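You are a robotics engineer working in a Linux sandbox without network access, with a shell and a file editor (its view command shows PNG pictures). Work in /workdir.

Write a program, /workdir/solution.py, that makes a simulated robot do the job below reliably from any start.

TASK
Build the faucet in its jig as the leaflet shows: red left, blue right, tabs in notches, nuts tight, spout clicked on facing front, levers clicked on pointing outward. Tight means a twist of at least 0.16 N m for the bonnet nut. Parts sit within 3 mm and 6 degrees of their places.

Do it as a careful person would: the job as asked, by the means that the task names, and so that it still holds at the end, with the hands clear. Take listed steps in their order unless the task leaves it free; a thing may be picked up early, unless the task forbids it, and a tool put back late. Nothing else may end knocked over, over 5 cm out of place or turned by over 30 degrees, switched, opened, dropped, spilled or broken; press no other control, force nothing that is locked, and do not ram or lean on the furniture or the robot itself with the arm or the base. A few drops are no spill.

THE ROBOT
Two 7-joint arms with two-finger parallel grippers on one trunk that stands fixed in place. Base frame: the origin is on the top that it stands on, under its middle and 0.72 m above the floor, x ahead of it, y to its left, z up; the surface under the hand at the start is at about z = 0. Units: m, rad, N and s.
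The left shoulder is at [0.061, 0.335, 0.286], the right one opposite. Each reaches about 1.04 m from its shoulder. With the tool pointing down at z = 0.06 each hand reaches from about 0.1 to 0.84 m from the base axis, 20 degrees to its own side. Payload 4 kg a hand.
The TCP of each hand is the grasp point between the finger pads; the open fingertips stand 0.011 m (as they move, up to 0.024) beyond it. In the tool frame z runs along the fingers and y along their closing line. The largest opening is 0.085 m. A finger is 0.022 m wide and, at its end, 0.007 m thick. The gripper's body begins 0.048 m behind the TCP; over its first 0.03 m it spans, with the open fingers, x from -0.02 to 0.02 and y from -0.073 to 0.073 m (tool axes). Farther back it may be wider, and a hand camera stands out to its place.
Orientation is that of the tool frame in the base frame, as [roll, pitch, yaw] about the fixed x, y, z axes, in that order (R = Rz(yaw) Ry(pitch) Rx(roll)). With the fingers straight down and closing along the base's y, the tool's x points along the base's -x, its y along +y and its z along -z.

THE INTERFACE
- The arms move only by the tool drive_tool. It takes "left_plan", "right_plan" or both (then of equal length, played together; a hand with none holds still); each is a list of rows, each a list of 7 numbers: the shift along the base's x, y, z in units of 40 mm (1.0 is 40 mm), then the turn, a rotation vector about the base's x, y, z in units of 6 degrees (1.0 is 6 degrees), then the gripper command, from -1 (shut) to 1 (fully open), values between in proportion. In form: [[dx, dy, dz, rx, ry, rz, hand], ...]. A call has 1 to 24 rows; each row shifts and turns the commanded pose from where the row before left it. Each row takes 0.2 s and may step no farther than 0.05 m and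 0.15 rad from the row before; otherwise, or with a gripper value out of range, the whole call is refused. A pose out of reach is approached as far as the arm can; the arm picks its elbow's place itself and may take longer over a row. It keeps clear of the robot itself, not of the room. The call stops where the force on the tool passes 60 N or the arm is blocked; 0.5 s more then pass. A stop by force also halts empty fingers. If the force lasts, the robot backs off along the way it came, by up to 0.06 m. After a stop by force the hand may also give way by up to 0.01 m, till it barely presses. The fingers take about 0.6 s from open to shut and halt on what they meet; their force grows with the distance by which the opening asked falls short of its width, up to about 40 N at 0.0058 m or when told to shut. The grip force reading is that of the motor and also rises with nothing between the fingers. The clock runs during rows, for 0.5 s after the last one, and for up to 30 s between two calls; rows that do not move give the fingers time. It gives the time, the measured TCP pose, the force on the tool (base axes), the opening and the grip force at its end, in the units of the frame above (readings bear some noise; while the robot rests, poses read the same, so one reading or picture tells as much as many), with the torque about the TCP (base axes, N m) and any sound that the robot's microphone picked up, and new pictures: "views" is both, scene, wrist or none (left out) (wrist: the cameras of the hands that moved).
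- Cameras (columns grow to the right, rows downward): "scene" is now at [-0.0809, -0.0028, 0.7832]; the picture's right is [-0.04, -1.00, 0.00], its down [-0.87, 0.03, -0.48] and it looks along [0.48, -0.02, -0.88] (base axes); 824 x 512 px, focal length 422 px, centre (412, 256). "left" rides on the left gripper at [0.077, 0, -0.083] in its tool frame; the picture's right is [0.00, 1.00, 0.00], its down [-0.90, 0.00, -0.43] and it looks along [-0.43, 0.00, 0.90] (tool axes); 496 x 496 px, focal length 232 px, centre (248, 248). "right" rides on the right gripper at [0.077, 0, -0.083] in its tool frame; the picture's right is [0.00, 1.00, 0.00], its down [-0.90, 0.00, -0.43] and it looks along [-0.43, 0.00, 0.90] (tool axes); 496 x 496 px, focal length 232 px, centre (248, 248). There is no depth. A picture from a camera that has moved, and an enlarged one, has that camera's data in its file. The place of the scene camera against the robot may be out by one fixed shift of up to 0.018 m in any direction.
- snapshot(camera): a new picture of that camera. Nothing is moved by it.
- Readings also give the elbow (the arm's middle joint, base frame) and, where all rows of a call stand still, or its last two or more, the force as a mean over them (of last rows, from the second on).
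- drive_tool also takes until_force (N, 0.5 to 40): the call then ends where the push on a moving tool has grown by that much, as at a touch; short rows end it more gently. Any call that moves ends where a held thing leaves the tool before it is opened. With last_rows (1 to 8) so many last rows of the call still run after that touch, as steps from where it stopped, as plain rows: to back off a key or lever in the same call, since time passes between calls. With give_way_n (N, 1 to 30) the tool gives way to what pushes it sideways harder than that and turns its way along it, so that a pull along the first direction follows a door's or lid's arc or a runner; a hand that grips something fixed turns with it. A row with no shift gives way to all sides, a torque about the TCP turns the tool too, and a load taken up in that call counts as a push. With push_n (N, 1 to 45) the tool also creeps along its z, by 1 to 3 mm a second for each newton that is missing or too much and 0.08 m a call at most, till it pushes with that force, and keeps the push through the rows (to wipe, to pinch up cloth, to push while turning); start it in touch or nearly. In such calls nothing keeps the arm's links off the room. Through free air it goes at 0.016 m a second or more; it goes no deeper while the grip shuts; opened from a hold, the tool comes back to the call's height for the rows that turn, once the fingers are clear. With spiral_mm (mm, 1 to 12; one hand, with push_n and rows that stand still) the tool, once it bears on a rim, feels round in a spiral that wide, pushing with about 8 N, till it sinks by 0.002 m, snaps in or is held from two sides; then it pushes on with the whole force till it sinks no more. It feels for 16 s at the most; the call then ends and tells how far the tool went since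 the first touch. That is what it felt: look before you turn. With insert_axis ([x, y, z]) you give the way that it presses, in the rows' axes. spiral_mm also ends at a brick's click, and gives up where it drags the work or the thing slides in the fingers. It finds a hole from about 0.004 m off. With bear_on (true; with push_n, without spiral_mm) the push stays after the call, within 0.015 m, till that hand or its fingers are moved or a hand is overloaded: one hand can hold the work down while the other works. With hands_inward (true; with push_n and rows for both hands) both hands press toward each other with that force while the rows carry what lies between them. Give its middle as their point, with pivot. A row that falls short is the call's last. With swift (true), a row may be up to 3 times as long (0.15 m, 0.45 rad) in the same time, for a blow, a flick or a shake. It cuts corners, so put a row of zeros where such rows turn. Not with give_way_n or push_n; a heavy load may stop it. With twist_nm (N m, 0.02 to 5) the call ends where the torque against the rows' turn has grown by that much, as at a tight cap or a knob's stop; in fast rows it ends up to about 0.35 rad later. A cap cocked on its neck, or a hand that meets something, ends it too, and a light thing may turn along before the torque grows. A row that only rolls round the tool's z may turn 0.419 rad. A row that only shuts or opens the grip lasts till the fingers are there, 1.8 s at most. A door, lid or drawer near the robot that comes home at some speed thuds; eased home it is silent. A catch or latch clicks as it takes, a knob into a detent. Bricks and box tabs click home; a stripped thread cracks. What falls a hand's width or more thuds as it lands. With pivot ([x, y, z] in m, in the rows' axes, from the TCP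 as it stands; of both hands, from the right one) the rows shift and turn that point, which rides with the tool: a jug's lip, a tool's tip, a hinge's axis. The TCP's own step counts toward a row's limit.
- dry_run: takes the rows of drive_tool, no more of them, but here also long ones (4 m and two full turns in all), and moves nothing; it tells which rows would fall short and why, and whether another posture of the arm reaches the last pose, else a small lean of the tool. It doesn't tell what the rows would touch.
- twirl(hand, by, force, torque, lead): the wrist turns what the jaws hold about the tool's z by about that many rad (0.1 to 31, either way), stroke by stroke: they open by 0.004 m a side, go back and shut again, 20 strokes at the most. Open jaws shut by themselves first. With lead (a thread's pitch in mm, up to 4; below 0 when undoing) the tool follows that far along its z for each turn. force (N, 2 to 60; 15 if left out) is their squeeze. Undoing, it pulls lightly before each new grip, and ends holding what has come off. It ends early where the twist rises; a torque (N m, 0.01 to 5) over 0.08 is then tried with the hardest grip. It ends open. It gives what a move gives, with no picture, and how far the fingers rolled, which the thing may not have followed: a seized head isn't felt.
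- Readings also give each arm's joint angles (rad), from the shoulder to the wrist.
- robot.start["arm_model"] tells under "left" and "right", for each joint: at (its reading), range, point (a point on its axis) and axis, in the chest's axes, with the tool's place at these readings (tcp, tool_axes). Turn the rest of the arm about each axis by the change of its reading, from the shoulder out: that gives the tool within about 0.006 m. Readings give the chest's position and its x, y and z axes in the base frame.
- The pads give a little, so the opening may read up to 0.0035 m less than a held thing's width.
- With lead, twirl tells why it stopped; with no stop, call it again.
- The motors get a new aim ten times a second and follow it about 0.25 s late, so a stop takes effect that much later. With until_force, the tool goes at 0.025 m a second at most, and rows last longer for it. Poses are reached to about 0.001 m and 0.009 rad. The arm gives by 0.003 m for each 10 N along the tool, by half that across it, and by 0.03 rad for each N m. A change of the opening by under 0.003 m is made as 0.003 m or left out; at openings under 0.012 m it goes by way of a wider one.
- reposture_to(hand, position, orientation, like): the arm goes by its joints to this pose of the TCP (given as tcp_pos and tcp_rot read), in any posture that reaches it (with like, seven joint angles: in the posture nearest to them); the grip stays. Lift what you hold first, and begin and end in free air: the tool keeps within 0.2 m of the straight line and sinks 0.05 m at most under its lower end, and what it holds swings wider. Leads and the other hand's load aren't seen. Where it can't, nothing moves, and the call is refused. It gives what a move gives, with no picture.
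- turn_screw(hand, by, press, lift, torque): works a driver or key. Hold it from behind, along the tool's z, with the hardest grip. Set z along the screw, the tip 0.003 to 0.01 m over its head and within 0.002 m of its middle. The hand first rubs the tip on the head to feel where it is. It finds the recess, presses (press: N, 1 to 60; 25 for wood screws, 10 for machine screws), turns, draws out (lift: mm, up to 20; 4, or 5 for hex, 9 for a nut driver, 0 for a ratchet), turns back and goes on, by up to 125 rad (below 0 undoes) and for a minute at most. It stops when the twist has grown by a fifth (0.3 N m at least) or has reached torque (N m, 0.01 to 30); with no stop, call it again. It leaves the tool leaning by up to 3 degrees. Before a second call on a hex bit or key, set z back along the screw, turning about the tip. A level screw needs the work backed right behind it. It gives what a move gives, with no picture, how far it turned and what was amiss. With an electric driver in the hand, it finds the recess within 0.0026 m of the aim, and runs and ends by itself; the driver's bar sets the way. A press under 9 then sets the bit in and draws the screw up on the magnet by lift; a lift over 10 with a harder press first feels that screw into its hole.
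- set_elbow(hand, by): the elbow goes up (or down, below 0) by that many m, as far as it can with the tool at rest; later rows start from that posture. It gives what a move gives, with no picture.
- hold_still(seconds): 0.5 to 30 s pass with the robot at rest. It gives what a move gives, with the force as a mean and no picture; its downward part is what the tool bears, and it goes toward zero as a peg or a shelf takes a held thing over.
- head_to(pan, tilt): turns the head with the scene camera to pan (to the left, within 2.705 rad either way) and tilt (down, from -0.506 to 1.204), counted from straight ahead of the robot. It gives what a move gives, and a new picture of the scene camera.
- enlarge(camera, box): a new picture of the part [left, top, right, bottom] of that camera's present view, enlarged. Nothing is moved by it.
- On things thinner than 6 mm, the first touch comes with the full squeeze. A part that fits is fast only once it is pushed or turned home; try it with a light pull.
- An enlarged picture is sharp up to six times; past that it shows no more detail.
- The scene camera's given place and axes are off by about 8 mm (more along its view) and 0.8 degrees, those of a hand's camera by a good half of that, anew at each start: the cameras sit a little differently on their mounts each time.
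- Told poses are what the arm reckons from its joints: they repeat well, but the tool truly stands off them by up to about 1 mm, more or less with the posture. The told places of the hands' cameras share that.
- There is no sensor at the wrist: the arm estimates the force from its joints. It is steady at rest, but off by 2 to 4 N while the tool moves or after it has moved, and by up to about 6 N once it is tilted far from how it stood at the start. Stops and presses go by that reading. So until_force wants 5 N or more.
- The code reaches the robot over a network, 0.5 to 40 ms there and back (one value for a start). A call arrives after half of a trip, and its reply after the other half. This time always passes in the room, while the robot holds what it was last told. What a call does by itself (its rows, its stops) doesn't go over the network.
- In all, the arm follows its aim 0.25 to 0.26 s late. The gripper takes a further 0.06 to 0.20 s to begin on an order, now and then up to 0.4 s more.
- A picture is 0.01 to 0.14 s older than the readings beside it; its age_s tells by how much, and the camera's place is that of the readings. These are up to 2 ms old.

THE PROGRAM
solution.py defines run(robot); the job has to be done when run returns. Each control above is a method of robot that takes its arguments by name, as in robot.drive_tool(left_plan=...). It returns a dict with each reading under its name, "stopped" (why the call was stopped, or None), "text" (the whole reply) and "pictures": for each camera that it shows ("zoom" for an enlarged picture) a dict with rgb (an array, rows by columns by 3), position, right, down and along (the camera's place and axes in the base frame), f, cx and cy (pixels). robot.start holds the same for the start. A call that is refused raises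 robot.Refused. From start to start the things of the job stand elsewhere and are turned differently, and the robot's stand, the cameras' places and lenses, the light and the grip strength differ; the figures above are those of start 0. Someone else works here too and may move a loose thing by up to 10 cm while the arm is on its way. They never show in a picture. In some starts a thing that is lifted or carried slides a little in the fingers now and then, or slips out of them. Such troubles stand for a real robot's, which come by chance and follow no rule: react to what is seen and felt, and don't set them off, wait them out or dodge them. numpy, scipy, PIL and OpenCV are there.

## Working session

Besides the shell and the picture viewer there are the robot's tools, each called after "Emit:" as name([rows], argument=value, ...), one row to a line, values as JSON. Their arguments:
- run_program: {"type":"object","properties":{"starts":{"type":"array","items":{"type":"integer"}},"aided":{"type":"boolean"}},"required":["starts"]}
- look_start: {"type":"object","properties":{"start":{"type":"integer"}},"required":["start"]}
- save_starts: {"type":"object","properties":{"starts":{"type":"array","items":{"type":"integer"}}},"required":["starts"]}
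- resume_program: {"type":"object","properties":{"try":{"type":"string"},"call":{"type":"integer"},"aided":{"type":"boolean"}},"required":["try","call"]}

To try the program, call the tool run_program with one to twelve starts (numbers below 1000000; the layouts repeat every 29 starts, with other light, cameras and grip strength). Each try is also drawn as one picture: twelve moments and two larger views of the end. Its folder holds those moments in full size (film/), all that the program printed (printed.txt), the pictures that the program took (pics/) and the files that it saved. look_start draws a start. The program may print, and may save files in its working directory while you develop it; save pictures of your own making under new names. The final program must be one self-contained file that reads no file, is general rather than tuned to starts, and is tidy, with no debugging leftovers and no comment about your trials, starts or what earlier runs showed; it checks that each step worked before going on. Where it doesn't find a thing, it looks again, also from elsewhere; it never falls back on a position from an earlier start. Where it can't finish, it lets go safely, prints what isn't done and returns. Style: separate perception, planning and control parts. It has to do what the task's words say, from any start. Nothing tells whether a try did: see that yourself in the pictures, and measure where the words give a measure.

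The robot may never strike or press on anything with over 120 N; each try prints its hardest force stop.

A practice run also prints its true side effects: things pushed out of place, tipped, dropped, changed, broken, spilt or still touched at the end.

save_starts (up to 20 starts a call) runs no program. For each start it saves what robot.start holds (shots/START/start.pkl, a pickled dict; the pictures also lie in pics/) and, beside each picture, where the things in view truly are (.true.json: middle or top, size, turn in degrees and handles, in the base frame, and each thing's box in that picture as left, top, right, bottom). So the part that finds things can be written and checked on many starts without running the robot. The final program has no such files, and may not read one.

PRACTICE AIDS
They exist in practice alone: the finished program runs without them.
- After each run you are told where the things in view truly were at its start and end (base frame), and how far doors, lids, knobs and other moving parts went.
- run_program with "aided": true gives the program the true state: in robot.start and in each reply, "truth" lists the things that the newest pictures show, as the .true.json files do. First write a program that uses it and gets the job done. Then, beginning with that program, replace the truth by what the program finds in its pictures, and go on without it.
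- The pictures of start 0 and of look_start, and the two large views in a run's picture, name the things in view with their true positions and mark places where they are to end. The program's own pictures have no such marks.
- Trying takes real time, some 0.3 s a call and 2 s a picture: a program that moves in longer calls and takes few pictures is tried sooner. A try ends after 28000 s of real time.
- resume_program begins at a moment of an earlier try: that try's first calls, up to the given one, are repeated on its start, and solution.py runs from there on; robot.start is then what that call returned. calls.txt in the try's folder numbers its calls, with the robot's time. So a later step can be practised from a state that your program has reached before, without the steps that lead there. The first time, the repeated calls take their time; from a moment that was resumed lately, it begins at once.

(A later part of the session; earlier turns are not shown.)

```bash
cd /workdir && sed -n 330,600p src/e_control.py; cat tail.py; cat build.sh; cat lg.sh
```

```text
            self.in_hand = inverse(arm.pose) @ part.pose

    # ---- handling --------------------------------------------------------------------

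    def is_possible(self, part, transfer):
        """Whether the arm gets through a transfer, with a grip that has not failed before."""
        first, last = part.pose @ transfer.grasp.pose, transfer.goal @ transfer.grasp.pose
        for tool in self.failed_grips:
            change = inverse(tool) @ first
            if np.linalg.norm(change[:3, 3]) < 6 and np.linalg.norm(rotation_vector(change)) < 12:
                return False
        return self.arm.can_follow([first @ shift(z=-BACK_OFF), first, shift(z=60) @ first,
                                    shift(z=60) @ last, last, last @ shift(z=-BACK_OFF)])

    def take(self, part, transfer):
        """Grip a part, after a last look at it from just above. For a flat one the fingers feel for the floor."""
        arm, grasp, before, others = self.arm, transfer.grasp, part.pose, self.world.things(but=part)
        self.failed_grips.append(part.pose @ grasp.pose)
        arm.grip(transfer.opening)
        self.travel(part.pose @ grasp.pose @ shift(z=-BACK_OFF))
        view = arm.look(part.middle, min(part.shape.radius, 60) + 14)
        fit(part, [view], [1, 1, 0.3, 0.5, 0.5, 1.5], others, start=1.5)
        if quality(part, [view], others) < 0.8 * LEAST_QUALITY or np.linalg.norm((part.pose - before)[:3, 3]) > 3.5:
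            part.pose = before
            raise Setback('the part is no longer where it was')
        tool, tips = part.pose @ grasp.pose, [0, 0, fingertip(grasp.width)]
        self.check(arm.settle(tool @ shift(z=-BACK_OFF), tips, 1.0), 'the hand was stopped above the part')
        flat = np.max(part.points[:, 2] - self.world.floor(part.middle)) < 7
        stopped = arm.advance((BACK_OFF + 4 * flat) * tool[:3, 2], 9)
        if stopped and np.linalg.norm(arm.pose[:3, 3] - tool[:3, 3]) > 2.5 + 2 * flat:
            arm.move(tool @ shift(z=-BACK_OFF), 12)
            raise Setback('the fingers met something on their way to the part')
        if flat:
            arm.move(arm.pose @ shift(z=fingertip(arm.opening) - fingertip(grasp.width)))
        else:
            arm.settle(tool, tips, 0.8)
        arm.grip(0)
        if not grasp.width - 4 < arm.opening < grasp.width + 2:
            self.withdraw(transfer.opening)
            raise Setback('the fingers did not close on the part')
        self.failed_grips.pop()
        self.held, self.width = part, grasp.width
        self.in_hand = shift(*(inverse(arm.pose) @ tool)[:3, 3] * [1, 0, 1]) @ inverse(grasp.pose)

    def lift(self, height):
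        start = to_pose(self.arm.aim)
        for rise, step in ((min(height, 12), 4), (height, 12)):
            self.check(self.arm.move(shift(z=rise) @ start, step), 'the part could not be lifted')

    def hold_at(self, pose):
        """Bring the held part to a pose."""
        stopped = self.arm.settle(pose @ inverse(self.in_hand), self.in_hand[:3, 3], 0.55)
        self.check(stopped, 'the part was stopped')

    def set_down(self, goal, release):
        """Put the held part down in a free spot."""
        part = self.held
        self.travel(shift(z=25) @ goal @ inverse(self.in_hand))
        self.look_in_hand()
        self.hold_at(shift(z=8) @ goal)
        self.check_hold(self.arm.advance([0, 0, -9.5], 5, step=2))
        self.withdraw(release)
        part.staged = True

    def height_over(self, place):
        return place.error(self.world, self.arm.pose @ self.in_hand)[1]

    def push_on(self, place):
        """Lower the held part on to its place till it meets resistance."""
        self.check_hold(self.arm.advance([0, 0, -self.height_over(place) - 2], 6, step=4))

    def insert(self, place, goal):
        """Put the held part on its place, feeling for the way if it lands on a rim."""
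        self.travel(shift(z=place.entry + 12) @ goal @ inverse(self.in_hand))
        self.look_in_hand()
        for attempt in range(4):
            self.hold_at(shift(z=place.entry + 4) @ place.nearest(self.world, self.arm.pose @ self.in_hand))
            self.push_on(place)
            if self.height_over(place) > place.engaged:
                self.look_in_hand()
            if self.height_over(place) > place.engaged and attempt > 0:
                self.arm.feel_for_hole()
                self.push_on(place)
            if self.height_over(place) <= place.engaged:
                return
            self.lift(place.entry + 5 - self.height_over(place))
        raise Setback('the part does not go on to its place')

    def screw_tight(self):
        """Turn the held nut till the twist rises; tell whether it did."""
        for _ in range(4):
            stopped = self.arm.twirl(by=31, force=15, torque=NUT_TORQUE, lead=1.5)
            if stopped:
                return 'rose to the torque' in stopped
        return False

    def drive_home(self, place, release):
        """Push or screw the held part home, and let go of it.

        Under a hard push a part slides between the pads, till the fingertips or the palm bear on it.
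        """
        arm, part = self.arm, self.held
        if place.finish == 'screw':
            part.fast = self.screw_tight()
            self.in_hand = inverse(arm.pose) @ place.nearest(self.world, part.pose)
        elif place.push and angle_between(arm.pose[:3, 2], -UP) < 15:
            arm.bear_down(place.push, self.height_over(place) + (12 if place.finish == 'click' else 2))
        self.withdraw(release)

    def press(self, part, place):
        """Press a part on with the shut fingertips, till it clicks."""
        arm = self.arm
        tool = plan_touch(self.world, arm.reach, part)
        arm.grip(0)
        self.travel(shift(z=15) @ tool)
        arm.settle(shift(z=6) @ tool, [0, 0, fingertip(0)], 0.8)
        arm.advance([0, 0, -10], 6, step=3)
        arm.bear_down(50, place.engaged + 3)
        arm.move(shift(z=25) @ tool, 10)

    def rework(self, part, place):
        """Take hold of a part that is on its place, turn it right and drive it home.

        A nut that has gone tight short of home sits askew, and is undone first.
        """
        goal = place.nearest(self.world, part.pose)
        transfer = plan_transfer(self.world, self.arm.reach, part, grasps(part, 0), lambda grasp: [(0, goal)],
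                                 functools.partial(self.is_possible, part))
        if transfer is None:
            self.failed_grips = []
            raise Setback('the fingers cannot get at the part')
        self.take(part, transfer)
        if place.finish == 'screw' and part.fast:
            part.fast = False
            self.arm.twirl(by=-8, force=30, lead=-1.5)
            return self.withdraw(transfer.release)
        self.hold_at(shift(z=max(self.height_over(place), 0) + 0.5) @ goal)
        self.push_on(place)
        self.drive_home(place, transfer.release)

    def make_room(self, part):
        """Move the loose part that is nearest to another one out of its way."""
        world = self.world
        gaps = {other: other.distance(part.points, 70.0).min() for other in world.loose
                if other is not part and other.kind.steadiness and not other.staged}
        other = min(gaps, key=gaps.get, default=None)
        if other and gaps[other] < 70 and self.inspect(other):
            transfer = plan_standing(world, self.arm.reach, other, functools.partial(self.is_possible, other))
            other.staged = True
            if transfer:
                self.take(other, transfer)
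                self.lift(BACK_OFF)
                self.set_down(transfer.goal, transfer.release)

    # ---- the steps -------------------------------------------------------------------

    def fetch(self, place):
        """Move a loose part one move nearer to a place; give the part if it is on that place now."""
        world = self.world
        if place.kind in self.missing():
            self.survey(place)
        home = apply(world.body.pose, place.home[:3, 3])
        part = min((part for part in world.loose if part.kind is place.kind),
                   key=lambda part: np.linalg.norm(part.middle - home) / (1 + 3 * part.staged))
        if not self.inspect(part):
            world.loose.remove(part)
            world.phantoms.append(part)
            raise Setback('the part is not where it was expected')
        if place.holds(world, part.pose):
            return part
        transfer, mounts = plan_step(world, self.arm.reach, part, place, functools.partial(self.is_possible, part))
        if transfer is None:
            self.failed_grips = []
            self.make_room(part)
            raise Setback('the fingers cannot get at the part')
        self.take(part, transfer)
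        part.fast = False
        self.lift(BACK_OFF)
        if not mounts:
            self.set_down(transfer.goal, transfer.release)
            return None
        self.insert(place, transfer.goal)
        self.drive_home(place, transfer.release)
        return part

    def fill(self, place):
        """Get a part home at a place, and see that it is."""
        world, part = self.world, None
        for _ in range(ATTEMPTS):
            clicks = self.arm.clicks
            try:
                if part is None:
                    part = self.fetch(place)
                elif place.finish == 'click' and not place.push and abs(place.error(world, part.pose)[3]) < 4:
                    self.press(part, place)
                else:
                    self.rework(part, place)
                if part is None:
                    continue
                part.fast |= place.finish == 'click' and self.arm.clicks > clicks
                if not self.examine(part, place, place.engaged):
                    raise Setback('the part is not to be seen at its place')
                if not place.holds(world, part.pose):
                    part = None
                elif place.is_met(world, part.pose) and (part.fast or place.finish in ('', 'press')):
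                    world.loose.remove(part)
                    world.mounted.append(part)
                    part.pose, self.filled[place] = place.nearest(world, part.pose), part
                    return
            except (Setback, self.robot.Refused, ValueError, cv2.error) as setback:
                print(f'{place.name}: {setback}')
                self.make_safe()
                part = None
        raise Impasse(f'the {place.name} could not be fitted')

    def make_safe(self):
        """Put down what the hand holds, and get the hand into free air."""
        arm, world, part = self.arm, self.world, self.held
        if part:
            part.pose = arm.pose @ self.in_hand
            goal = world.resting(part.shape, placed(part.pose, 0), free_spots(world, arm.reach, part)[0])
            try:
                self.lift(30)
                self.set_down(goal, self.width + 12)
            except Setback:
                if self.held:
                    arm.advance([0, 0, -arm.pose[2, 3]], 6)
                    self.withdraw(self.width + 8)
        elif min(Obstacles(world, world.things()).hand_room(arm.pose, arm.opening)) < Obstacles.AMPLE:
            arm.move(to_pose(arm.aim) @ shift(z=-BACK_OFF), 12)

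    def review(self, place):
        """See that a part is still right after the later steps; if it is not, fit it again."""
        world, part = self.world, self.filled[place]
        for _ in range(2):
            if self.examine(part, place, place.engaged) and place.is_met(world, part.pose):
                return
        world.mounted.remove(part)
        world.loose.append(self.filled.pop(place))
        self.fill(place)

    def build(self):
        self.find_kit()
        self.learn_kit()
        if self.missing():
            self.survey(self.places[0])
        for place in self.places:
            self.fill(place)
        for place in self.places[-4:-1]:
            self.review(place)

    def finish(self):
        """Take the hand clear, and tell what is not done."""
        if self.arm:
            self.make_safe()
            self.arm.park()
        left = [place.name for place in self.places if place not in self.filled]
        print('Not fitted: ' + ', '.join(left) if left else 'The faucet is built.')


def run(robot):
    builder = Builder(robot)
    try:
        builder.build()
    except Exception as trouble:
        print(f'Giving up: {trouble}')
    builder.finish()


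# ---- dev tail ----
import pickle, time, sys, os, traceback
np.set_printoptions(precision=1, suppress=True, linewidth=200)
_D = dict(depth=0, calls=0, looks=[], truth=None, b=None, t0=time.time(), wait=0.0, f=None, marks=[])
_NAME = {'red cartridge':'red valve cartridge','blue cartridge':'blue valve cartridge','ring':'packing ring','nut':'bonnet nut','bell':'handle bell','collar':'spout collar','rod':'lift rod','spout':'gooseneck spout','red lever':'red dot lever','blue lever':'blue dot lever'}
_YAW0 = {'red cartridge':90,'blue cartridge':90,'spout':-90,'red lever':180}
def _log(*a):
    if _D['f'] is None: _D['f'] = open('log.txt', 'w')
    _D['f'].write('%4d ' % _D['calls'] + ' ' * _D['depth'] + ' '.join(str(round(x, 2)) if isinstance(x, (float, np.floating)) else str(x) for x in a) + '\n'); _D['f'].flush()
def _pp(p): return np.r_[p[:3, 3], lean(p), heading(p[:3, 0])]
def _terr(part, pose=None):
    T = [t for t in _D['truth'] or [] if t['name'] == _NAME[part.kind.name]]
    if not T: return ''
    p = Thing(part.shape, part.pose if pose is None else pose); n = part.kind.name
    t = min(T, key=lambda t: np.linalg.norm(np.array(t['centre']) * 1000 - p.middle))
    per = {'nut':60,'cartridge':180,'lever':360,'spout':360}.get(n.split()[-1])
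    yaw = wrap(heading(p.pose[:3, 0]) - t['yaw'] - _YAW0.get(n, 0), per) if per and t['tilt'] < 45 else 0
    return 'ERR' + str(np.r_[p.middle - np.array(t['centre']) * 1000, lean(p.pose) - t['tilt'], yaw])
class _Proxy:
    def __init__(s, r): s._r = r; s.start = r.start; s.Refused = r.Refused; _D['truth'] = r.start.get('truth')
    def __getattr__(s, n):
        f = getattr(s._r, n)
        def call(**k):
            t = time.time(); _D['calls'] += 1
            try: r = f(**k)
            except Exception as e: _log('REFUSED', n, e); raise
            _D['wait'] += time.time() - t
            if r.get('pictures') and 'truth' in r: _D['truth'] = r['truth']
            if n == 'dry_run': _log('dry_run', r['text'][:300].replace('\n', ' | '))
            elif n != 'enlarge':
                if n == 'drive_tool' and sys._getframe(2).f_code.co_name == 'grip' and sys._getframe(3).f_code.co_name == 'take': _log('grip', r[_D['b'].arm.hand + '_opening'] * 1000)
                h = k.get('hand') or ('left' if 'left_plan' in k else 'right')
                ex = [l for l in r['text'].splitlines() if l.startswith('heard') or 'reach' in l or 'felt' in l or 'note' in l]
                if r.get('stopped') or ex or len(k) > 1:
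                    _log('.', n, {a: b for a, b in k.items() if 'plan' not in a and a not in ('hand', 'insert_axis')}, 't', r['time_s'], np.array(r[h + '_tcp_pos']) * 1000, 'F', np.array(r[h + '_ft_force']), 'w', r[h + '_opening'] * 1000, str(r.get('stopped'))[:70], [e[:150] for e in ex] or '')
            return r
        return call
def _wrap(owner, name, before=None, after=None):
    f = getattr(owner, name) if owner else globals()[name]
    def g(*a, **k):
        if before: _log(name, *before(*a, **k))
        _D['depth'] += bool(before); t = time.process_time()
        try: r = f(*a, **k)
        except Setback as e:
            if not getattr(e, 'seen', 0): e.seen = 1; _log('SETBACK', name, e)
            raise
        except Exception as e:
            if not getattr(e, 'seen', 0): e.seen = 1; _log('CRASH', traceback.format_exc()[-1500:])
            raise
        finally: _D['depth'] -= bool(before)
        if after:
            x = after(r, *a, **k)
            if x is not None: _log('<' + name, *x, '(%.1fs)' % (time.process_time() - t) if time.process_time() - t > 1 else '')
        return r
    setattr(owner, name, g) if owner else globals().__setitem__(name, g)
def _snap(b):
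    w = b.world
    return dict(board=w.board.pose.copy(), body=w.body.pose.copy(), loose=[(p.kind.name, p.pose.copy()) for p in w.loose], mounted=[(p.kind.name, p.pose.copy()) for p in w.mounted],
                held=b.held and (b.held.kind.name, b.in_hand.copy()), offset=b.arm.lens.offset.copy(), gains=b.arm.lens.gains.copy(), hand=b.arm.hand, filled=[p.name for p in b.filled], calls=_D['calls'])
def _look(v, arm, *a, **k):
    tag = [f.name for f in traceback.extract_stack() if f.name not in ('g', '_look')][-4:]
    _D['looks'].append(dict(png=cv2.imencode('.png', v.rgb, [16, 1])[1], told=v.told, focal=v.focal, centre=v.centre, tool=arm.pose, opening=arm.opening, tag=tag, truth=_D['truth'], **_snap(_D['b'])))
    return [len(_D['looks']) - 1, arm.state]
_wrap(Arm, 'look', after=_look)
_init = Builder.__init__
def _binit(s, r): _init(s, r); _D['b'] = s
Builder.__init__ = _binit
def _mark(b, place): _D['marks'].append(_snap(b)); return [place.name, '=' * 20, 't', b.arm.reply['time_s'], 'cpu', time.process_time(), 'wait', _D['wait']]
_wrap(Builder, 'fill', before=_mark)
for _n in ('survey', 'inspect', 'examine', 'take', 'set_down', 'insert', 'drive_home', 'press', 'rework', 'make_safe', 'learn_kit', 'review', 'make_room', 'look_on', 'build', 'finish'):
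    if hasattr(Builder, _n): _wrap(Builder, _n, before=lambda *a, **k: [])
_wrap(Builder, 'take', after=lambda r, b, p, t: ['opening', b.arm.opening, 'of', t.grasp.width])
_wrap(Builder, 'examine', after=lambda r, b, p, pl, *a: [r, "off place", np.array(pl.error(b.world, p.pose)), 'fast', p.fast, _terr(p)])
_wrap(Builder, 'push_on', after=lambda r, b, pl, *a: ['at', np.array(pl.error(b.world, b.arm.pose @ b.in_hand))])
_wrap(Builder, 'hold_at', after=lambda r, b, pose: ['miss', (b.arm.pose @ b.in_hand - pose)[:3, 3], rotation_vector(b.arm.pose @ b.in_hand @ inverse(pose))])
_wrap(None, "locate", after=lambda r, w, kind, views, *a, **k: [kind.name, r[0], *([_pp(r[1].pose), _terr(r[1])] if r[1] else [])])
_wrap(None, 'find_board', after=lambda r, w, *a: [r, _pp(w.board.pose)])
_wrap(None, 'calibrate', after=lambda r, w, c, *a: [r, _pp(w.body.pose), _pp(w.board.pose), c[0].lens.offset[:3, 3], rotation_vector(c[0].lens.offset)])
_wrap(None, 'refit_body', after=lambda r, w, *a, **k: [r, _pp(w.body.pose)])
_wrap(None, 'spot_parts', before=lambda *a, **k: [], after=lambda r, *a, **k: [[p.kind.name for p in r]])
_wrap(None, 'quality', after=lambda r, p, *a, **k: [r, _pp(p.pose), _terr(p) if isinstance(p, Part) else ''] if sys._getframe(2).f_code.co_name != 'fit_in_hand' else None)
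def _fih(r, p, v, *a):
    c = inverse(v.hand.pose) @ p.pose @ inverse(_D['b'].in_hand); o = _D['b'].in_hand[:3, 3]
    return [r, 'change', apply(c, o) - o, rotation_vector(c), _terr(p)]
_wrap(None, 'fit_in_hand', after=_fih)
def _ps(r, w, reach, p, *a):
    t = r[0]
    return ['mounts', r[1], 'cost', t.cost, 'w', t.grasp.width, 'lean', lean(t.goal), 'open', t.opening, t.release, reach.state(p.pose @ t.grasp.pose), reach.state(t.goal @ t.grasp.pose)] if t else ['NONE']
_wrap(None, 'plan_step', after=_ps)
_wrap(None, 'plan_route', after=lambda r, *a: None if r is not None else ['NONE', a[2], a[3]])
_mv = Arm.move
def _move(arm, pose, *a, **k):
    if sys._getframe(1).f_code.co_name == 'bear_down':
        r = _mv(arm, pose, *a, **k); _log('bear aim', arm.aim[:3], 'at', arm.pose[:3, 3], 'F', arm.force, r or ''); return r
    if sys._getframe(1).f_code.co_name != 'settle': return _mv(arm, pose, *a, **k)
    p0, a0 = arm.pose, to_pose(arm.aim); r = _mv(arm, pose, *a, **k); p1 = arm.pose
    _log('settle asked', (pose - a0)[:3, 3].round(1), rotation_vector(pose @ inverse(a0)), 'got', (p1 - p0)[:3, 3], rotation_vector(p1 @ inverse(p0)), 'lag', (p1 - pose)[:3, 3], rotation_vector(p1 @ inverse(pose)))
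    return r
Arm.move = _move
_ch = Builder.check_hold
def _check_hold(b, stopped):
    try: _ch(b, stopped)
    except Setback: _log('SLIP at', b.arm.state, 'in', [f.name for f in traceback.extract_stack() if f.name != 'g'][-5:-1]); raise
Builder.check_hold = _check_hold
_run = run
def run(robot):
    try:
        if os.path.exists('/workdir/hook.py'): exec(open('/workdir/hook.py').read(), globals())
        _run(_Proxy(robot))
    except Exception: _log(traceback.format_exc()); print(traceback.format_exc()[-600:])
    finally:
        import resource; _log('RSS', resource.getrusage(0).ru_maxrss // 1024)
        _log('END cpu', time.process_time(), 'wait', _D['wait'], 'real', time.time() - _D['t0'])
        pickle.dump(dict(looks=_D['looks'], marks=_D['marks']), open('looks.pkl', 'wb'))
#!/bin/sh
# ./build.sh: faucet.py and a dev solution.py; ./build.sh final: the clean solution.py
cd /workdir; cat src/[a-z]_*.py > faucet.py
if [ "$1" = final ]; then cp faucet.py solution.py; else cat faucet.py tail.py > solution.py; fi
#!/bin/bash
# lg.sh run from-pattern [lines] : compact log
f=$(ls -d /workdir/runs/$1*|head -1)/log.txt
grep -v "settle a\|dry_run every\|refit_body${LOOKS:+XX}" $f | { [ -n "$LOOKS" ] && cat || grep -v "<look"; } | sed 's/stopped in row [0-9]* ([a-z]* hand): //; s/the force on the tool changed by.*/TOUCH/; s/drive_tool //; s/  */ /g; s/\[ /[/g' | cut -c1-170 | sed -n "/$2/,\$p" | head -${3:-60}
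```

```bash
cd /workdir && ls runs | tail -12; ./lg.sh 023*start48 "fill lift rod" 110
```

```text
022_start7
023_start0
023_start15
023_start22
023_start24
023_start32
023_start36
023_start39
023_start48
024_start0
024_start3
025_start0
 384 fill lift rod ==================== t 698.9 cpu 79.78 wait 1397.13
 384 inspect
 388 <locate rod 0.79 [640.9 -52.4 11.8 0. -179.4] ERR[0.9 0.6 -0.2 0. 0. ] 
 389 <plan_step mounts True cost 0.94 w 13.6 lean 0.19 open 27.6 27.6 [638.5 -51. 95.6 -4.9 -8.7 150.6] [418.5 41.6 147.7 -6.8 -7.2 135.7] 
 389 take
 390 grip 28.1
 393 <quality 0.68 [640.6 -52. 11.9 0.2 -179.4] ERR[0.5 0.9 -0.1 0.2 0. ] 
 394 . {'until_force': 9} t 710.0 [638.7 -50.3 95. ] F [1.1 0.7 1.5] w 28.1 None 
 397 grip 13.7
 397 <take opening 13.7 of 13.6 
 399 insert
 402 <fit_in_hand 0.8 change [-0.1 -0.2 0.1] [0.5 0. 0.2] ERR[0.4 0.4 -0.1 0.7 0. ] 
 403 <hold_at miss [0.2 0.2 -0.2] [0.5 0.1 0.1] 
 404 . {'until_force': 6} t 721.0 [419.8 41. 147.5] F [0. -1. 3.2] w 13.7 None 
 404 <push_on at [0.7 -0.1 0.6 0. ] 
 404 drive_home
 406 examine
 412 <locate rod 0.55 [421.1 39.9 64.5 2.9 164. ] ERR[1.1 0.4 0.5 -0.1 0. ] 
 412 <examine True off place [2. 0.5 3. 0. ] fast False ERR[1.1 0.4 0.5 -0.1 0. ] (7.9s)
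 412 fill spout ==================== t 736.0 cpu 88.45 wait 1442.17
 412 inspect
 417 <locate spout 0.37 [460.7 -57. 11.5 0. -179.8] ERR[0.8 0.8 -1.8 0. 0.2] 
 417 <locate spout 0.37 [460.7 -57. 11.5 0. -179.8] ERR[0.8 0.8 -1.8 0. 0.2] (1.2s)
 418 <plan_step mounts True cost 0.37 w 20.8 lean 0.19 open 34.8 34.8 [460.7 -57.1 103.3 0. -0. 180.2] [420.5 62.3 177.8 0.2 -0. 91. ] 
 418 take
 419 grip 34.8
 422 <quality 0.42 [460.6 -57.5 11.4 0.3 -179.7] ERR[1. 0.1 -1.7 0.3 0.3] 
 424 . {'until_force': 9} t 749.4 [461.1 -57.8 103.5] F [0.9 -0.3 -0.8] w 34.8 None 
 425 grip 20.9
 425 <take opening 20.9 of 20.8 
 427 insert
 431 <fit_in_hand 0.54 change [6.7 -0. -1.4] [0.3 6.5 0.3] ERR[-0.2 1.1 -2.1 2.1 0.8] 
 432 <hold_at miss [0.2 0.2 0.6] [0.1 -0.2 -0.3] 
 433 . {'until_force': 6} t 761.7 [420.4 58.1 179.3] F [0.6 0.3 0.1] w 20.9 TOUCH
 433 <push_on at [0.7 2.3 0.2 -0.3] 
 433 drive_home
 434 bear aim [420.4 58.1 175.3] at [420.7 58.3 179. ] F [-0.7 -0.2 7.7] 
 435 bear aim [420.1 57.9 171.3] at [421.2 58. 178.8] F [-1.9 1. 13.7] 
 436 . {} t 763.8 [420.5 59. 177.4] F [-1.6 2.1 19.4] w 20.9 None ['heard: snap']
 436 bear aim [419.4 58. 167.3] at [420.5 59. 177.4] F [-1.6 2.1 19.4] 
 437 bear aim [420.5 59. 177.4] at [420.2 59.5 177.6] F [1.4 0.1 -0.7] 
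 439 examine
 445 <locate spout 0.39 [420.6 62.5 85.3 0. 90.6] ERR[1.2 0.3 -3. 0. 0.6] 
 445 <examine True off place [0.6 -0.7 0.2 -0.6] fast True ERR[1.2 0.3 -3. 0. 0.6] (7.7s)
 445 fill left lever ==================== t 779.5 cpu 98.55 wait 1501.3
 445 inspect
 450 <locate red lever 0.66 [158.2 88.7 14.8 19.2 -91.8] ERR[0.6 0.2 -0.9 1.2 -0.8] 
 451 <plan_step mounts False cost 5.21 w 9.4 lean 0.0 open 18.4 23.4 [160.4 55.8 43.9 14.1 14.6 89.4] [247.9 -62.6 48.6 -14.6 18.6 119.3] 
 451 take
 452 grip 18.5
 455 <quality 0.55 [157.4 89.3 14.9 19. -91.3] ERR[0. 0.8 -0.8 1. -0.3] 
 457 . {'until_force': 9} t 795.1 [160.1 56.8 43.8] F [0.2 -0.6 -0.5] w 18.5 None 
 458 grip 9.1
 458 <take opening 9.1 of 9.4 
 460 set_down
 464 <fit_in_hand 0.69 change [0.1 0.2 0.1] [-0.4 0. -0.2] ERR[0.4 0.1 -1.2 -0.5 -0.7] 
 465 <hold_at miss [0.3 0.2 0.2] [-0.1 0.5 0.3] 
 466 . {'until_force': 5} t 804.6 [247.7 -61.8 48.7] F [0.4 -0.7 -0.1] w 9.1 None 
 468 inspect
 474 <locate red lever 0.6 [230.7 -48.2 15.1 18.4 -60.6] ERR[1.4 1. -0.5 0.4 0.4] (1.0s)
 475 <plan_step mounts True cost 0.78 w 22.6 lean 0.19 open 36.6 36.6 [231.6 -57.2 42.4 18.3 1.9 118.3] [472.1 63.7 141.3 0.2 -0. 181.2] 
 475 take
 476 grip 36.7
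 479 <quality 0.67 [230. -48.6 14.9 18.2 -59.9] ERR[0.9 0.7 -0.5 0.2 1.1] 
 481 . {'until_force': 9} t 823.6 [231.2 -57.5 42.2] F [-0.3 1. -1. ] w 36.7 None 
 482 grip 22.8
 482 <take opening 22.8 of 22.6 
 484 insert
 488 <fit_in_hand 0.72 change [-0.5 0.4 -0.4] [0.6 0.4 0.6] ERR[1. 0.2 0.3 1. 0.6] 
 489 <hold_at miss [-0.3 -0.3 -0.1] [0.2 0. -0. ] 
 490 . {'until_force': 6} t 835.8 [472.4 63.9 141.7] F [0.3 -1. 0.5] w 22.8 TOUCH
 490 <push_on at [0.7 1. 0.2 -0. ] 
 490 drive_home
 492 examine
 502 <locate red lever 0.57 [471.1 62.5 114.1 4.7 4.5] ERR[0.9 0.9 -0.6 0.7 0.5] 
 502 <examine True off place [1.1 1.4 4.8 3. ] fast False ERR[0.9 0.9 -0.6 0.7 0.5] (8.7s)
 502 press
 508 . {'until_force': 6} t 865.5 [473.1 62.9 159.5] F [0.1 0.9 0.5] w 0.0 TOUCH
 509 bear aim [473.1 62.9 155.5] at [473.2 62.9 159.3] F [-1.7 1.4 7.5] 
 510 bear aim [472.9 62.9 151.5] at [473. 63. 159.2] F [-2.1 1.7 14.6] 
 511 bear aim [472.9 62.9 147.5] at [473.4 63. 159.1] F [-5.4 2.4 22.4] 
 512 . {} t 868.4 [472.6 63. 158.1] F [-5.8 2.4 27.5] w 0.0 None ['heard: snap']
 512 bear aim [472.4 62.9 143.5] at [472.6 63. 158.1] F [-5.8 2.4 27.5] 
 513 bear aim [472.6 63. 158.1] at [472.3 63. 158.3] F [0.1 0.3 1.2] 
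 514 examine
 525 <locate red lever 0.45 [470.9 63. 112.2 0. 4.4] ERR[0.9 0.9 -0.7 0. 0.4] 
 525 <examine True off place [0.5 -0.2 0.2 3.6] fast True ERR[0.9 0.9 -0.7 0. 0.4] (8.1s)
 525 fill right lever ==================== t 886.9 cpu 119.28 wait 1660.47
 525 inspect
 530 <locate blue lever 0.61 [195.9 77.4 11.5 0. -90.2] ERR[0.8 0.3 -0.5 0. -0.2] (1.2s)
 531 <plan_step mounts True cost 1.91 w 22.6 lean 0.21 open 36.6 36.6 [195.9 77.4 40.2 -0. -0. 89.8] [369.2 61.9 141.1 0.2 -0. 0.8] 
 531 take
 532 grip 36.7
 535 <quality 0.66 [195.5 77.5 11.4 0.3 -90.1] ERR[0.5 0.5 -0.5 0.3 -0.1] 
 536 . {'until_force': 9} t 901.1 [196.1 77.8 40.7] F [-0.2 -0.3 -0.2] w 36.7 None 
 537 grip 22.8
 537 <take opening 22.8 of 22.6 
 539 insert
 542 <fit_in_hand 0.7 change [0.3 0.4 -0.3] [0.4 0.9 -0.1] ERR[0.7 0.3 -0.6 0.9 0.1] 
 543 <hold_at miss [0. -0.3 0.3] [-0.3 -0.1 -0.2] 
 544 . {'until_force': 6} t 911.9 [369.2 61.4 142.4] F [0.2 1.9 0.6] w 22.8 TOUCH
 544 <push_on at [0.1 1.1 0.3 -0.2] 
 544 drive_home
 546 examine
 554 <locate blue lever 0.63 [369.2 61.6 112.4 0. 179.8] ERR[1.1 0.7 -1.5 0. -0.2] 
 554 <examine True off place [0.2 0.3 0.2 -1.1] fast False ERR[1.1 0.7 -1.5 0. -0.2] (8.5s)
 554 press
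 561 . {'until_force': 6} t 940.2 [369.3 61.8 159.5] F [0.2 0.1 1.1] w 0.0 TOUCH
 562 bear aim [369.3 61.8 155.5] at [369.5 61.8 159.3] F [-1.4 0.6 9.2] 
 563 . {} t 941.6 [369.5 62.2 158.1] F [-1.7 1.2 16.8] w 0.0 None ['heard: snap']
```

```bash
cd /workdir && for s in 0 22 24 39 48; do echo == $s; ./lg.sh 023*start$s "fill lift rod" 400 | grep "fill\|<push_on\|<examine\|fit_in_hand\|SETBACK\|snap\|rework" | cut -c1-120; done
```

```text
== 0
 465 fill lift rod ==================== t 864.6 cpu 149.2 wait 1531.63
 483 <fit_in_hand 0.81 change [-0.6 0.6 -0.2] [-0.3 -0.8 -0. ] ERR[-0.2 -1.2 0.1 1. 0. ] 
 486 <push_on at [0.2 0.6 0.3 0. ] 
 494 <examine True off place [1.7 0.1 2.6 0. ] fast False ERR[-0. -1.2 -0.6 -0.4 0. ] (8.4s)
 494 fill spout ==================== t 906.2 cpu 159.05 wait 1592.86
 516 <fit_in_hand 0.57 change [0.6 0.4 -0.1] [-0.3 0.5 0. ] ERR[0.1 0.1 -2.1 0.4 -0. ] 
 518 <push_on at [0.4 1.7 0.6 0.3] 
 522 . {} t 941.3 [380. -62.2 177.3] F [-5.5 -1.3 27.8] w 20.6 None ['heard: snap']
 531 <examine True off place [0.8 0.2 0.2 -0.3] fast True ERR[0.4 -0.5 -2.7 0. 0.1] (7.4s)
 531 fill left lever ==================== t 957.1 cpu 168.66 wait 1667.93
 551 <fit_in_hand 0.6 change [-0.5 -0.1 -0.2] [0.4 -1.7 0.5] ERR[0.1 0.1 -1. 1. -0.3] 
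 556 <push_on at [1.1 0.9 0.5 -0.1] 
 564 <examine True off place [0.6 1.3 3.1 0.6] fast False ERR[0.5 -0.9 -0.8 0.1 -0.5] (10.3s)
 573 . {} t 1015.6 [328.8 -62.4 158.1] F [-2.9 -1.6 23.4] w 0.0 None ['heard: snap']
 581 <examine True off place [0.1 -0.1 0.2 0.9] fast True ERR[0.5 -0.1 -0.9 0. -0.2] (8.8s)
 581 fill right lever ==================== t 1031.3 cpu 189.33 wait 1786.37
 600 <fit_in_hand 0.67 change [0.3 0.2 0.2] [0.1 0.4 0.2] ERR[1. -0. -1.2 0.5 -0.1] 
 605 <push_on at [0.4 1.2 0.4 -0. ] 
 615 <examine True off place [0.3 0.7 0.2 -0.4] fast False ERR[0.1 -1.1 -1.3 0. -0.7] (8.9s)
 625 . {} t 1090.7 [432. -62.6 158. ] F [-5.6 -3.7 28. ] w 0.0 None ['heard: snap']
 637 <examine True off place [0.3 -0.5 0.2 -0.3] fast True ERR[0.9 -0.1 -1.6 0. -0.6] (9.4s)
 645 <examine True off place [2.4 0.5 3.4 0. ] fast False ERR[0.8 -0.2 -0.1 -0.6 0. ] (10.1s)
 650 <examine True off place [0.2 0.5 0.2 0.6] fast True ERR[0.6 -0.7 -2.5 0. 0. ] (8.1s)
 657 <examine True off place [0.4 0.8 0.2 2.2] fast True ERR[0.7 -0.7 -0.2 0. 0.5] (9.4s)
== 22
 406 fill lift rod ==================== t 751.0 cpu 83.57 wait 1459.56
 423 <fit_in_hand 0.81 change [-0. -0.5 -0.4] [0.6 0.1 0.2] ERR[0. 0.1 -0.7 0.5 0. ] 
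 425 <push_on at [0.2 -0.4 0.5 0. ] 
 433 <examine True off place [2. 0.2 3.2 0. ] fast False ERR[0.2 -0.8 0.2 0.1 0. ] (8.8s)
 433 fill spout ==================== t 789.8 cpu 93.14 wait 1506.69
 460 <examine False off place [0.6 -0.1 0. 0. ] fast False ERR[4.5 164.2 72.8 0. -89.4] (4.4s)
 518 <fit_in_hand 0.64 change [0.9 -0.3 -0. ] [0.3 0.5 0. ] ERR[-0.1 -0.5 -1.3 0.5 0.6] 
 520 <push_on at [0.3 1.5 0.5 0. ] 
 523 . {} t 924.1 [419.8 62. 178.3] F [-2.4 1.3 18.1] w 20.6 None ['heard: snap']
 532 <examine True off place [0.7 0.2 0.1 -0.8] fast True ERR[-0.1 -0.2 -1.9 0. 0. ] (7.5s)
 532 fill left lever ==================== t 938.8 cpu 144.58 wait 1677.04
 554 <fit_in_hand 0.65 change [1.1 0.4 0.4] [-0.3 1.4 -1. ] ERR[1.1 -0.4 -0.5 0.5 0.5] 
 557 <push_on at [1.3 0.5 0.2 0.3] 
 569 <examine True off place [0.4 1.3 5.4 3.8] fast False ERR[0.4 -0.1 -0.9 1.4 0.5] (8.1s)
 580 . {} t 1004.6 [472.2 62.3 158.6] F [-8.2 2.7 28.3] w 0.0 None ['heard: snap']
 591 <examine True off place [0.3 -0.4 0.1 3.2] fast True ERR[-0.3 -0.5 -0.5 0. 0.7] (7.6s)
 591 fill right lever ==================== t 1022.7 cpu 162.12 wait 1822.82
 607 SETBACK insert the part slipped out of the fingers
 641 <fit_in_hand 0.66 change [0.4 0.4 0. ] [-0.1 0.5 0. ] ERR[-0.2 0.5 -0.4 -0.5 0.5] 
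 643 <push_on at [0.7 0.5 0.5 0.1] 
 653 <examine True off place [0.1 -0. 0.1 -1.2] fast False ERR[-0.7 -0.1 -1.2 0. -0.3] (9.5s)
 661 . {} t 1125.5 [368.2 60.5 158.6] F [-1.6 3. 15.2] w 0.0 None ['heard: snap']
 671 <examine True off place [0.3 0.1 0.1 0.6] fast True ERR[-0.1 0.4 -0.2 0. 1.1] (9.6s)
 676 <examine True off place [1.9 -0.2 4.6 0. ] fast False ERR[0.1 -0.3 -0.2 0.6 0. ] (9.0s)
 681 <examine True off place [0.3 0.2 0.1 -0.7] fast True ERR[-0. -0.3 -2.3 0. 0.1] (6.7s)
 687 <examine True off place [0.6 -0.5 0.1 2.5] fast True ERR[0.2 -0.6 -1.3 0. 0.4] (7.6s)
== 24
 453 fill lift rod ==================== t 807.3 cpu 95.71 wait 1487.25
 468 <fit_in_hand 0.85 change [-0.6 -0.3 0.2] [0.2 -0.6 -0. ] ERR[-0. -0.7 0.9 -0.3 0. ] 
 473 <push_on at [0.3 0.5 0.7 0. ] 
 481 <examine True off place [1.8 -0.2 0.1 0. ] fast False ERR[-0.8 -0. -0. -1. 0. ] (7.6s)
 481 fill spout ==================== t 843.4 cpu 104.44 wait 1528.71
 504 <fit_in_hand 0.59 change [0.2 -0.5 0.1] [0.3 0.3 -0.1] ERR[-0.1 -0.1 -1.7 0.4 0.5] 
 506 <push_on at [0.6 0.7 0.4 0.3] 
 510 . {} t 882.0 [379.7 -61.2 176.2] F [-5.2 -2.3 26.5] w 20.8 None ['heard: snap']
 519 <examine True off place [0.1 0.2 0.1 -0.8] fast True ERR[-0.5 0.3 -1.9 0. 0.3] (8.3s)
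 519 fill left lever ==================== t 898.3 cpu 115.28 wait 1608.89
 541 <fit_in_hand 0.64 change [0.5 0.2 -0.4] [0. 0.9 -0.5] ERR[-0.4 -0.3 0.1 -0.1 0.2] 
 544 <push_on at [0.3 0.7 0.4 0.3] 
 558 <examine True off place [0.7 2.7 5.1 -2.9] fast False ERR[-0.2 0.2 1.4 -0.9 1.6] (10.2s)
 568 . {} t 965.6 [327.9 -61.1 157.6] F [-6. -4.2 25.1] w 0.0 None ['heard: snap']
 576 <examine True off place [0.2 -0.6 0.1 -4.4] fast True ERR[-0.8 0.1 -0.8 0. -0.5] (9.5s)
 576 fill right lever ==================== t 981.7 cpu 136.63 wait 1733.09
 595 <fit_in_hand 0.68 change [0.3 -0.2 -0.3] [-0. 0.2 0.4] ERR[-0.4 -0.5 -1.1 0.1 -0.2] 
 598 <push_on at [0.3 0.2 0.2 -0.2] 
 607 <examine True off place [0.9 0.4 0.1 0.4] fast False ERR[-0.5 -0.3 -0.7 0. -0.3] (9.7s)
 615 . {} t 1037.8 [429.9 -62.4 157.6] F [-6.8 -3.3 20.4] w 0.0 None ['heard: snap']
 628 <examine True off place [0.9 -0.3 0.1 -0.1] fast True ERR[0.2 -0.1 -0.4 0. -0.8] (9.0s)
 636 <examine True off place [2. 0.4 3.9 0. ] fast False ERR[-0.1 -0.3 0.5 0. 0. ] (9.4s)
 641 <examine True off place [0.1 0.1 0.1 -0.8] fast True ERR[-0.3 0.5 -2. 0. 0.3] (7.8s)
 646 <examine True off place [0.1 -0.3 0.1 -4.1] fast True ERR[0.2 -0.2 -0.5 0. 0. ] (9.8s)
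== 39
 374 fill lift rod ==================== t 732.9 cpu 94.62 wait 1413.95
 391 <fit_in_hand 0.8 change [-0.5 0.3 0.1] [-0.4 -0.3 -0.1] ERR[0.8 0.5 1. 0.3 0. ] 
 395 <push_on at [0.5 0.7 0.3 0. ] 
 403 <examine True off place [1.8 0.5 3.9 0. ] fast False ERR[0.4 -0.3 0.7 -0.2 0. ] (8.7s)
 403 fill spout ==================== t 773.4 cpu 104.04 wait 1462.28
 421 <fit_in_hand 0.56 change [1.3 -0.4 -0.4] [0. 0.9 -0.3] ERR[1. 0.1 -1. 1. 0.4] 
 423 <push_on at [0.7 2.8 0.1 -0. ] 
 427 . {} t 806.0 [419.8 62.5 177.3] F [-4.4 -0.6 26.1] w 20.6 None ['heard: snap']
 436 <examine True off place [0.4 0.2 0.1 -0.2] fast True ERR[0.6 -0. -1.9 0. -0.2] (8.1s)
 436 fill left lever ==================== t 822.0 cpu 114.74 wait 1528.61
 456 <fit_in_hand 0.7 change [0.1 0.1 0.1] [-0.1 1.1 -0.4] ERR[1.3 0.3 -0.1 1.2 0.2] 
 458 <push_on at [0.4 0.9 0.4 0.2] 
 468 <examine True off place [0.9 1.7 5.6 2.4] fast False ERR[1.2 0.4 0.8 -0.4 0.1] (8.9s)
 476 . {} t 880.6 [472.7 63.3 158.7] F [-4. -0.3 14.2] w 0.0 None ['heard: snap']
 488 <examine True off place [0.6 -0.6 0.1 1.6] fast True ERR[1.3 0.3 -0.6 0. 0.5] (9.0s)
 488 fill right lever ==================== t 899.5 cpu 134.4 wait 1648.92
 507 <fit_in_hand 0.62 change [0.1 -0.1 -0.7] [-0.2 0.9 0.3] ERR[0.1 -0.2 -0.1 0.6 0. ] 
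 531 <fit_in_hand 0.68 change [0.9 -0.3 0.3] [0. 2.3 0.7] ERR[0.4 0.1 0.3 -0.2 0.3] 
 533 <push_on at [0.3 8.9 0.4 -0.1] 
 534 <fit_in_hand 0.66 change [0.1 -0.2 -0.2] [-0.2 0.7 0.3] ERR[0.6 -0.3 0.4 -0. -0.5] 
 538 <push_on at [0.8 1.1 0. 0.2] 
 547 <examine True off place [0.4 0.9 0.1 0.3] fast False ERR[0.2 0.1 -0.3 0. -0.3] (10.6s)
 555 . {} t 996.6 [369.5 61.7 158.5] F [-5.5 2.8 26.5] w 0.0 None ['heard: snap']
 563 <examine True off place [0.3 -0. 0.1 0.4] fast True ERR[0. -0. -0.4 0. 0. ] (9.5s)
 568 <examine True off place [2.1 0.6 3.5 0. ] fast False ERR[0.9 1.1 0.6 -0.5 0. ] (7.9s)
 573 <examine True off place [0.2 -0. 0. 0.2] fast True ERR[0.4 -0. -2.3 0. -0.2] (8.1s)
 578 <examine True off place [0.4 -0. 0. 1.9] fast True ERR[0.6 0.8 -0.6 0. 0.6] (8.4s)
== 48
 384 fill lift rod ==================== t 698.9 cpu 79.78 wait 1397.13
 402 <fit_in_hand 0.8 change [-0.1 -0.2 0.1] [0.5 0. 0.2] ERR[0.4 0.4 -0.1 0.7 0. ] 
 404 <push_on at [0.7 -0.1 0.6 0. ] 
 412 <examine True off place [2. 0.5 3. 0. ] fast False ERR[1.1 0.4 0.5 -0.1 0. ] (7.9s)
 412 fill spout ==================== t 736.0 cpu 88.45 wait 1442.17
 431 <fit_in_hand 0.54 change [6.7 -0. -1.4] [0.3 6.5 0.3] ERR[-0.2 1.1 -2.1 2.1 0.8] 
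 433 <push_on at [0.7 2.3 0.2 -0.3] 
 436 . {} t 763.8 [420.5 59. 177.4] F [-1.6 2.1 19.4] w 20.9 None ['heard: snap']
 445 <examine True off place [0.6 -0.7 0.2 -0.6] fast True ERR[1.2 0.3 -3. 0. 0.6] (7.7s)
 445 fill left lever ==================== t 779.5 cpu 98.55 wait 1501.3
 464 <fit_in_hand 0.69 change [0.1 0.2 0.1] [-0.4 0. -0.2] ERR[0.4 0.1 -1.2 -0.5 -0.7] 
 488 <fit_in_hand 0.72 change [-0.5 0.4 -0.4] [0.6 0.4 0.6] ERR[1. 0.2 0.3 1. 0.6] 
 490 <push_on at [0.7 1. 0.2 -0. ] 
 502 <examine True off place [1.1 1.4 4.8 3. ] fast False ERR[0.9 0.9 -0.6 0.7 0.5] (8.7s)
 512 . {} t 868.4 [472.6 63. 158.1] F [-5.8 2.4 27.5] w 0.0 None ['heard: snap']
 525 <examine True off place [0.5 -0.2 0.2 3.6] fast True ERR[0.9 0.9 -0.7 0. 0.4] (8.1s)
 525 fill right lever ==================== t 886.9 cpu 119.28 wait 1660.47
 542 <fit_in_hand 0.7 change [0.3 0.4 -0.3] [0.4 0.9 -0.1] ERR[0.7 0.3 -0.6 0.9 0.1] 
 544 <push_on at [0.1 1.1 0.3 -0.2] 
 554 <examine True off place [0.2 0.3 0.2 -1.1] fast False ERR[1.1 0.7 -1.5 0. -0.2] (8.5s)
 563 . {} t 941.6 [369.5 62.2 158.1] F [-1.7 1.2 16.8] w 0.0 None ['heard: snap']
 571 <examine True off place [0.4 -0.5 0.2 0.3] fast True ERR[1.1 0.5 -1.5 0. 0.9] (8.6s)
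 576 <examine True off place [2.2 0.6 3.9 0. ] fast False ERR[1. 0.9 0.1 0.1 0. ] (8.8s)
 581 <examine True off place [1.2 -0.6 1.1 -0. ] fast True ERR[0.2 2.1 -4.2 0.9 0.7] (8.1s)
 588 <examine True off place [0.2 0.2 0.2 3.3] fast True ERR[1. 1.2 -0.7 0. 0. ] (9.6s)
```

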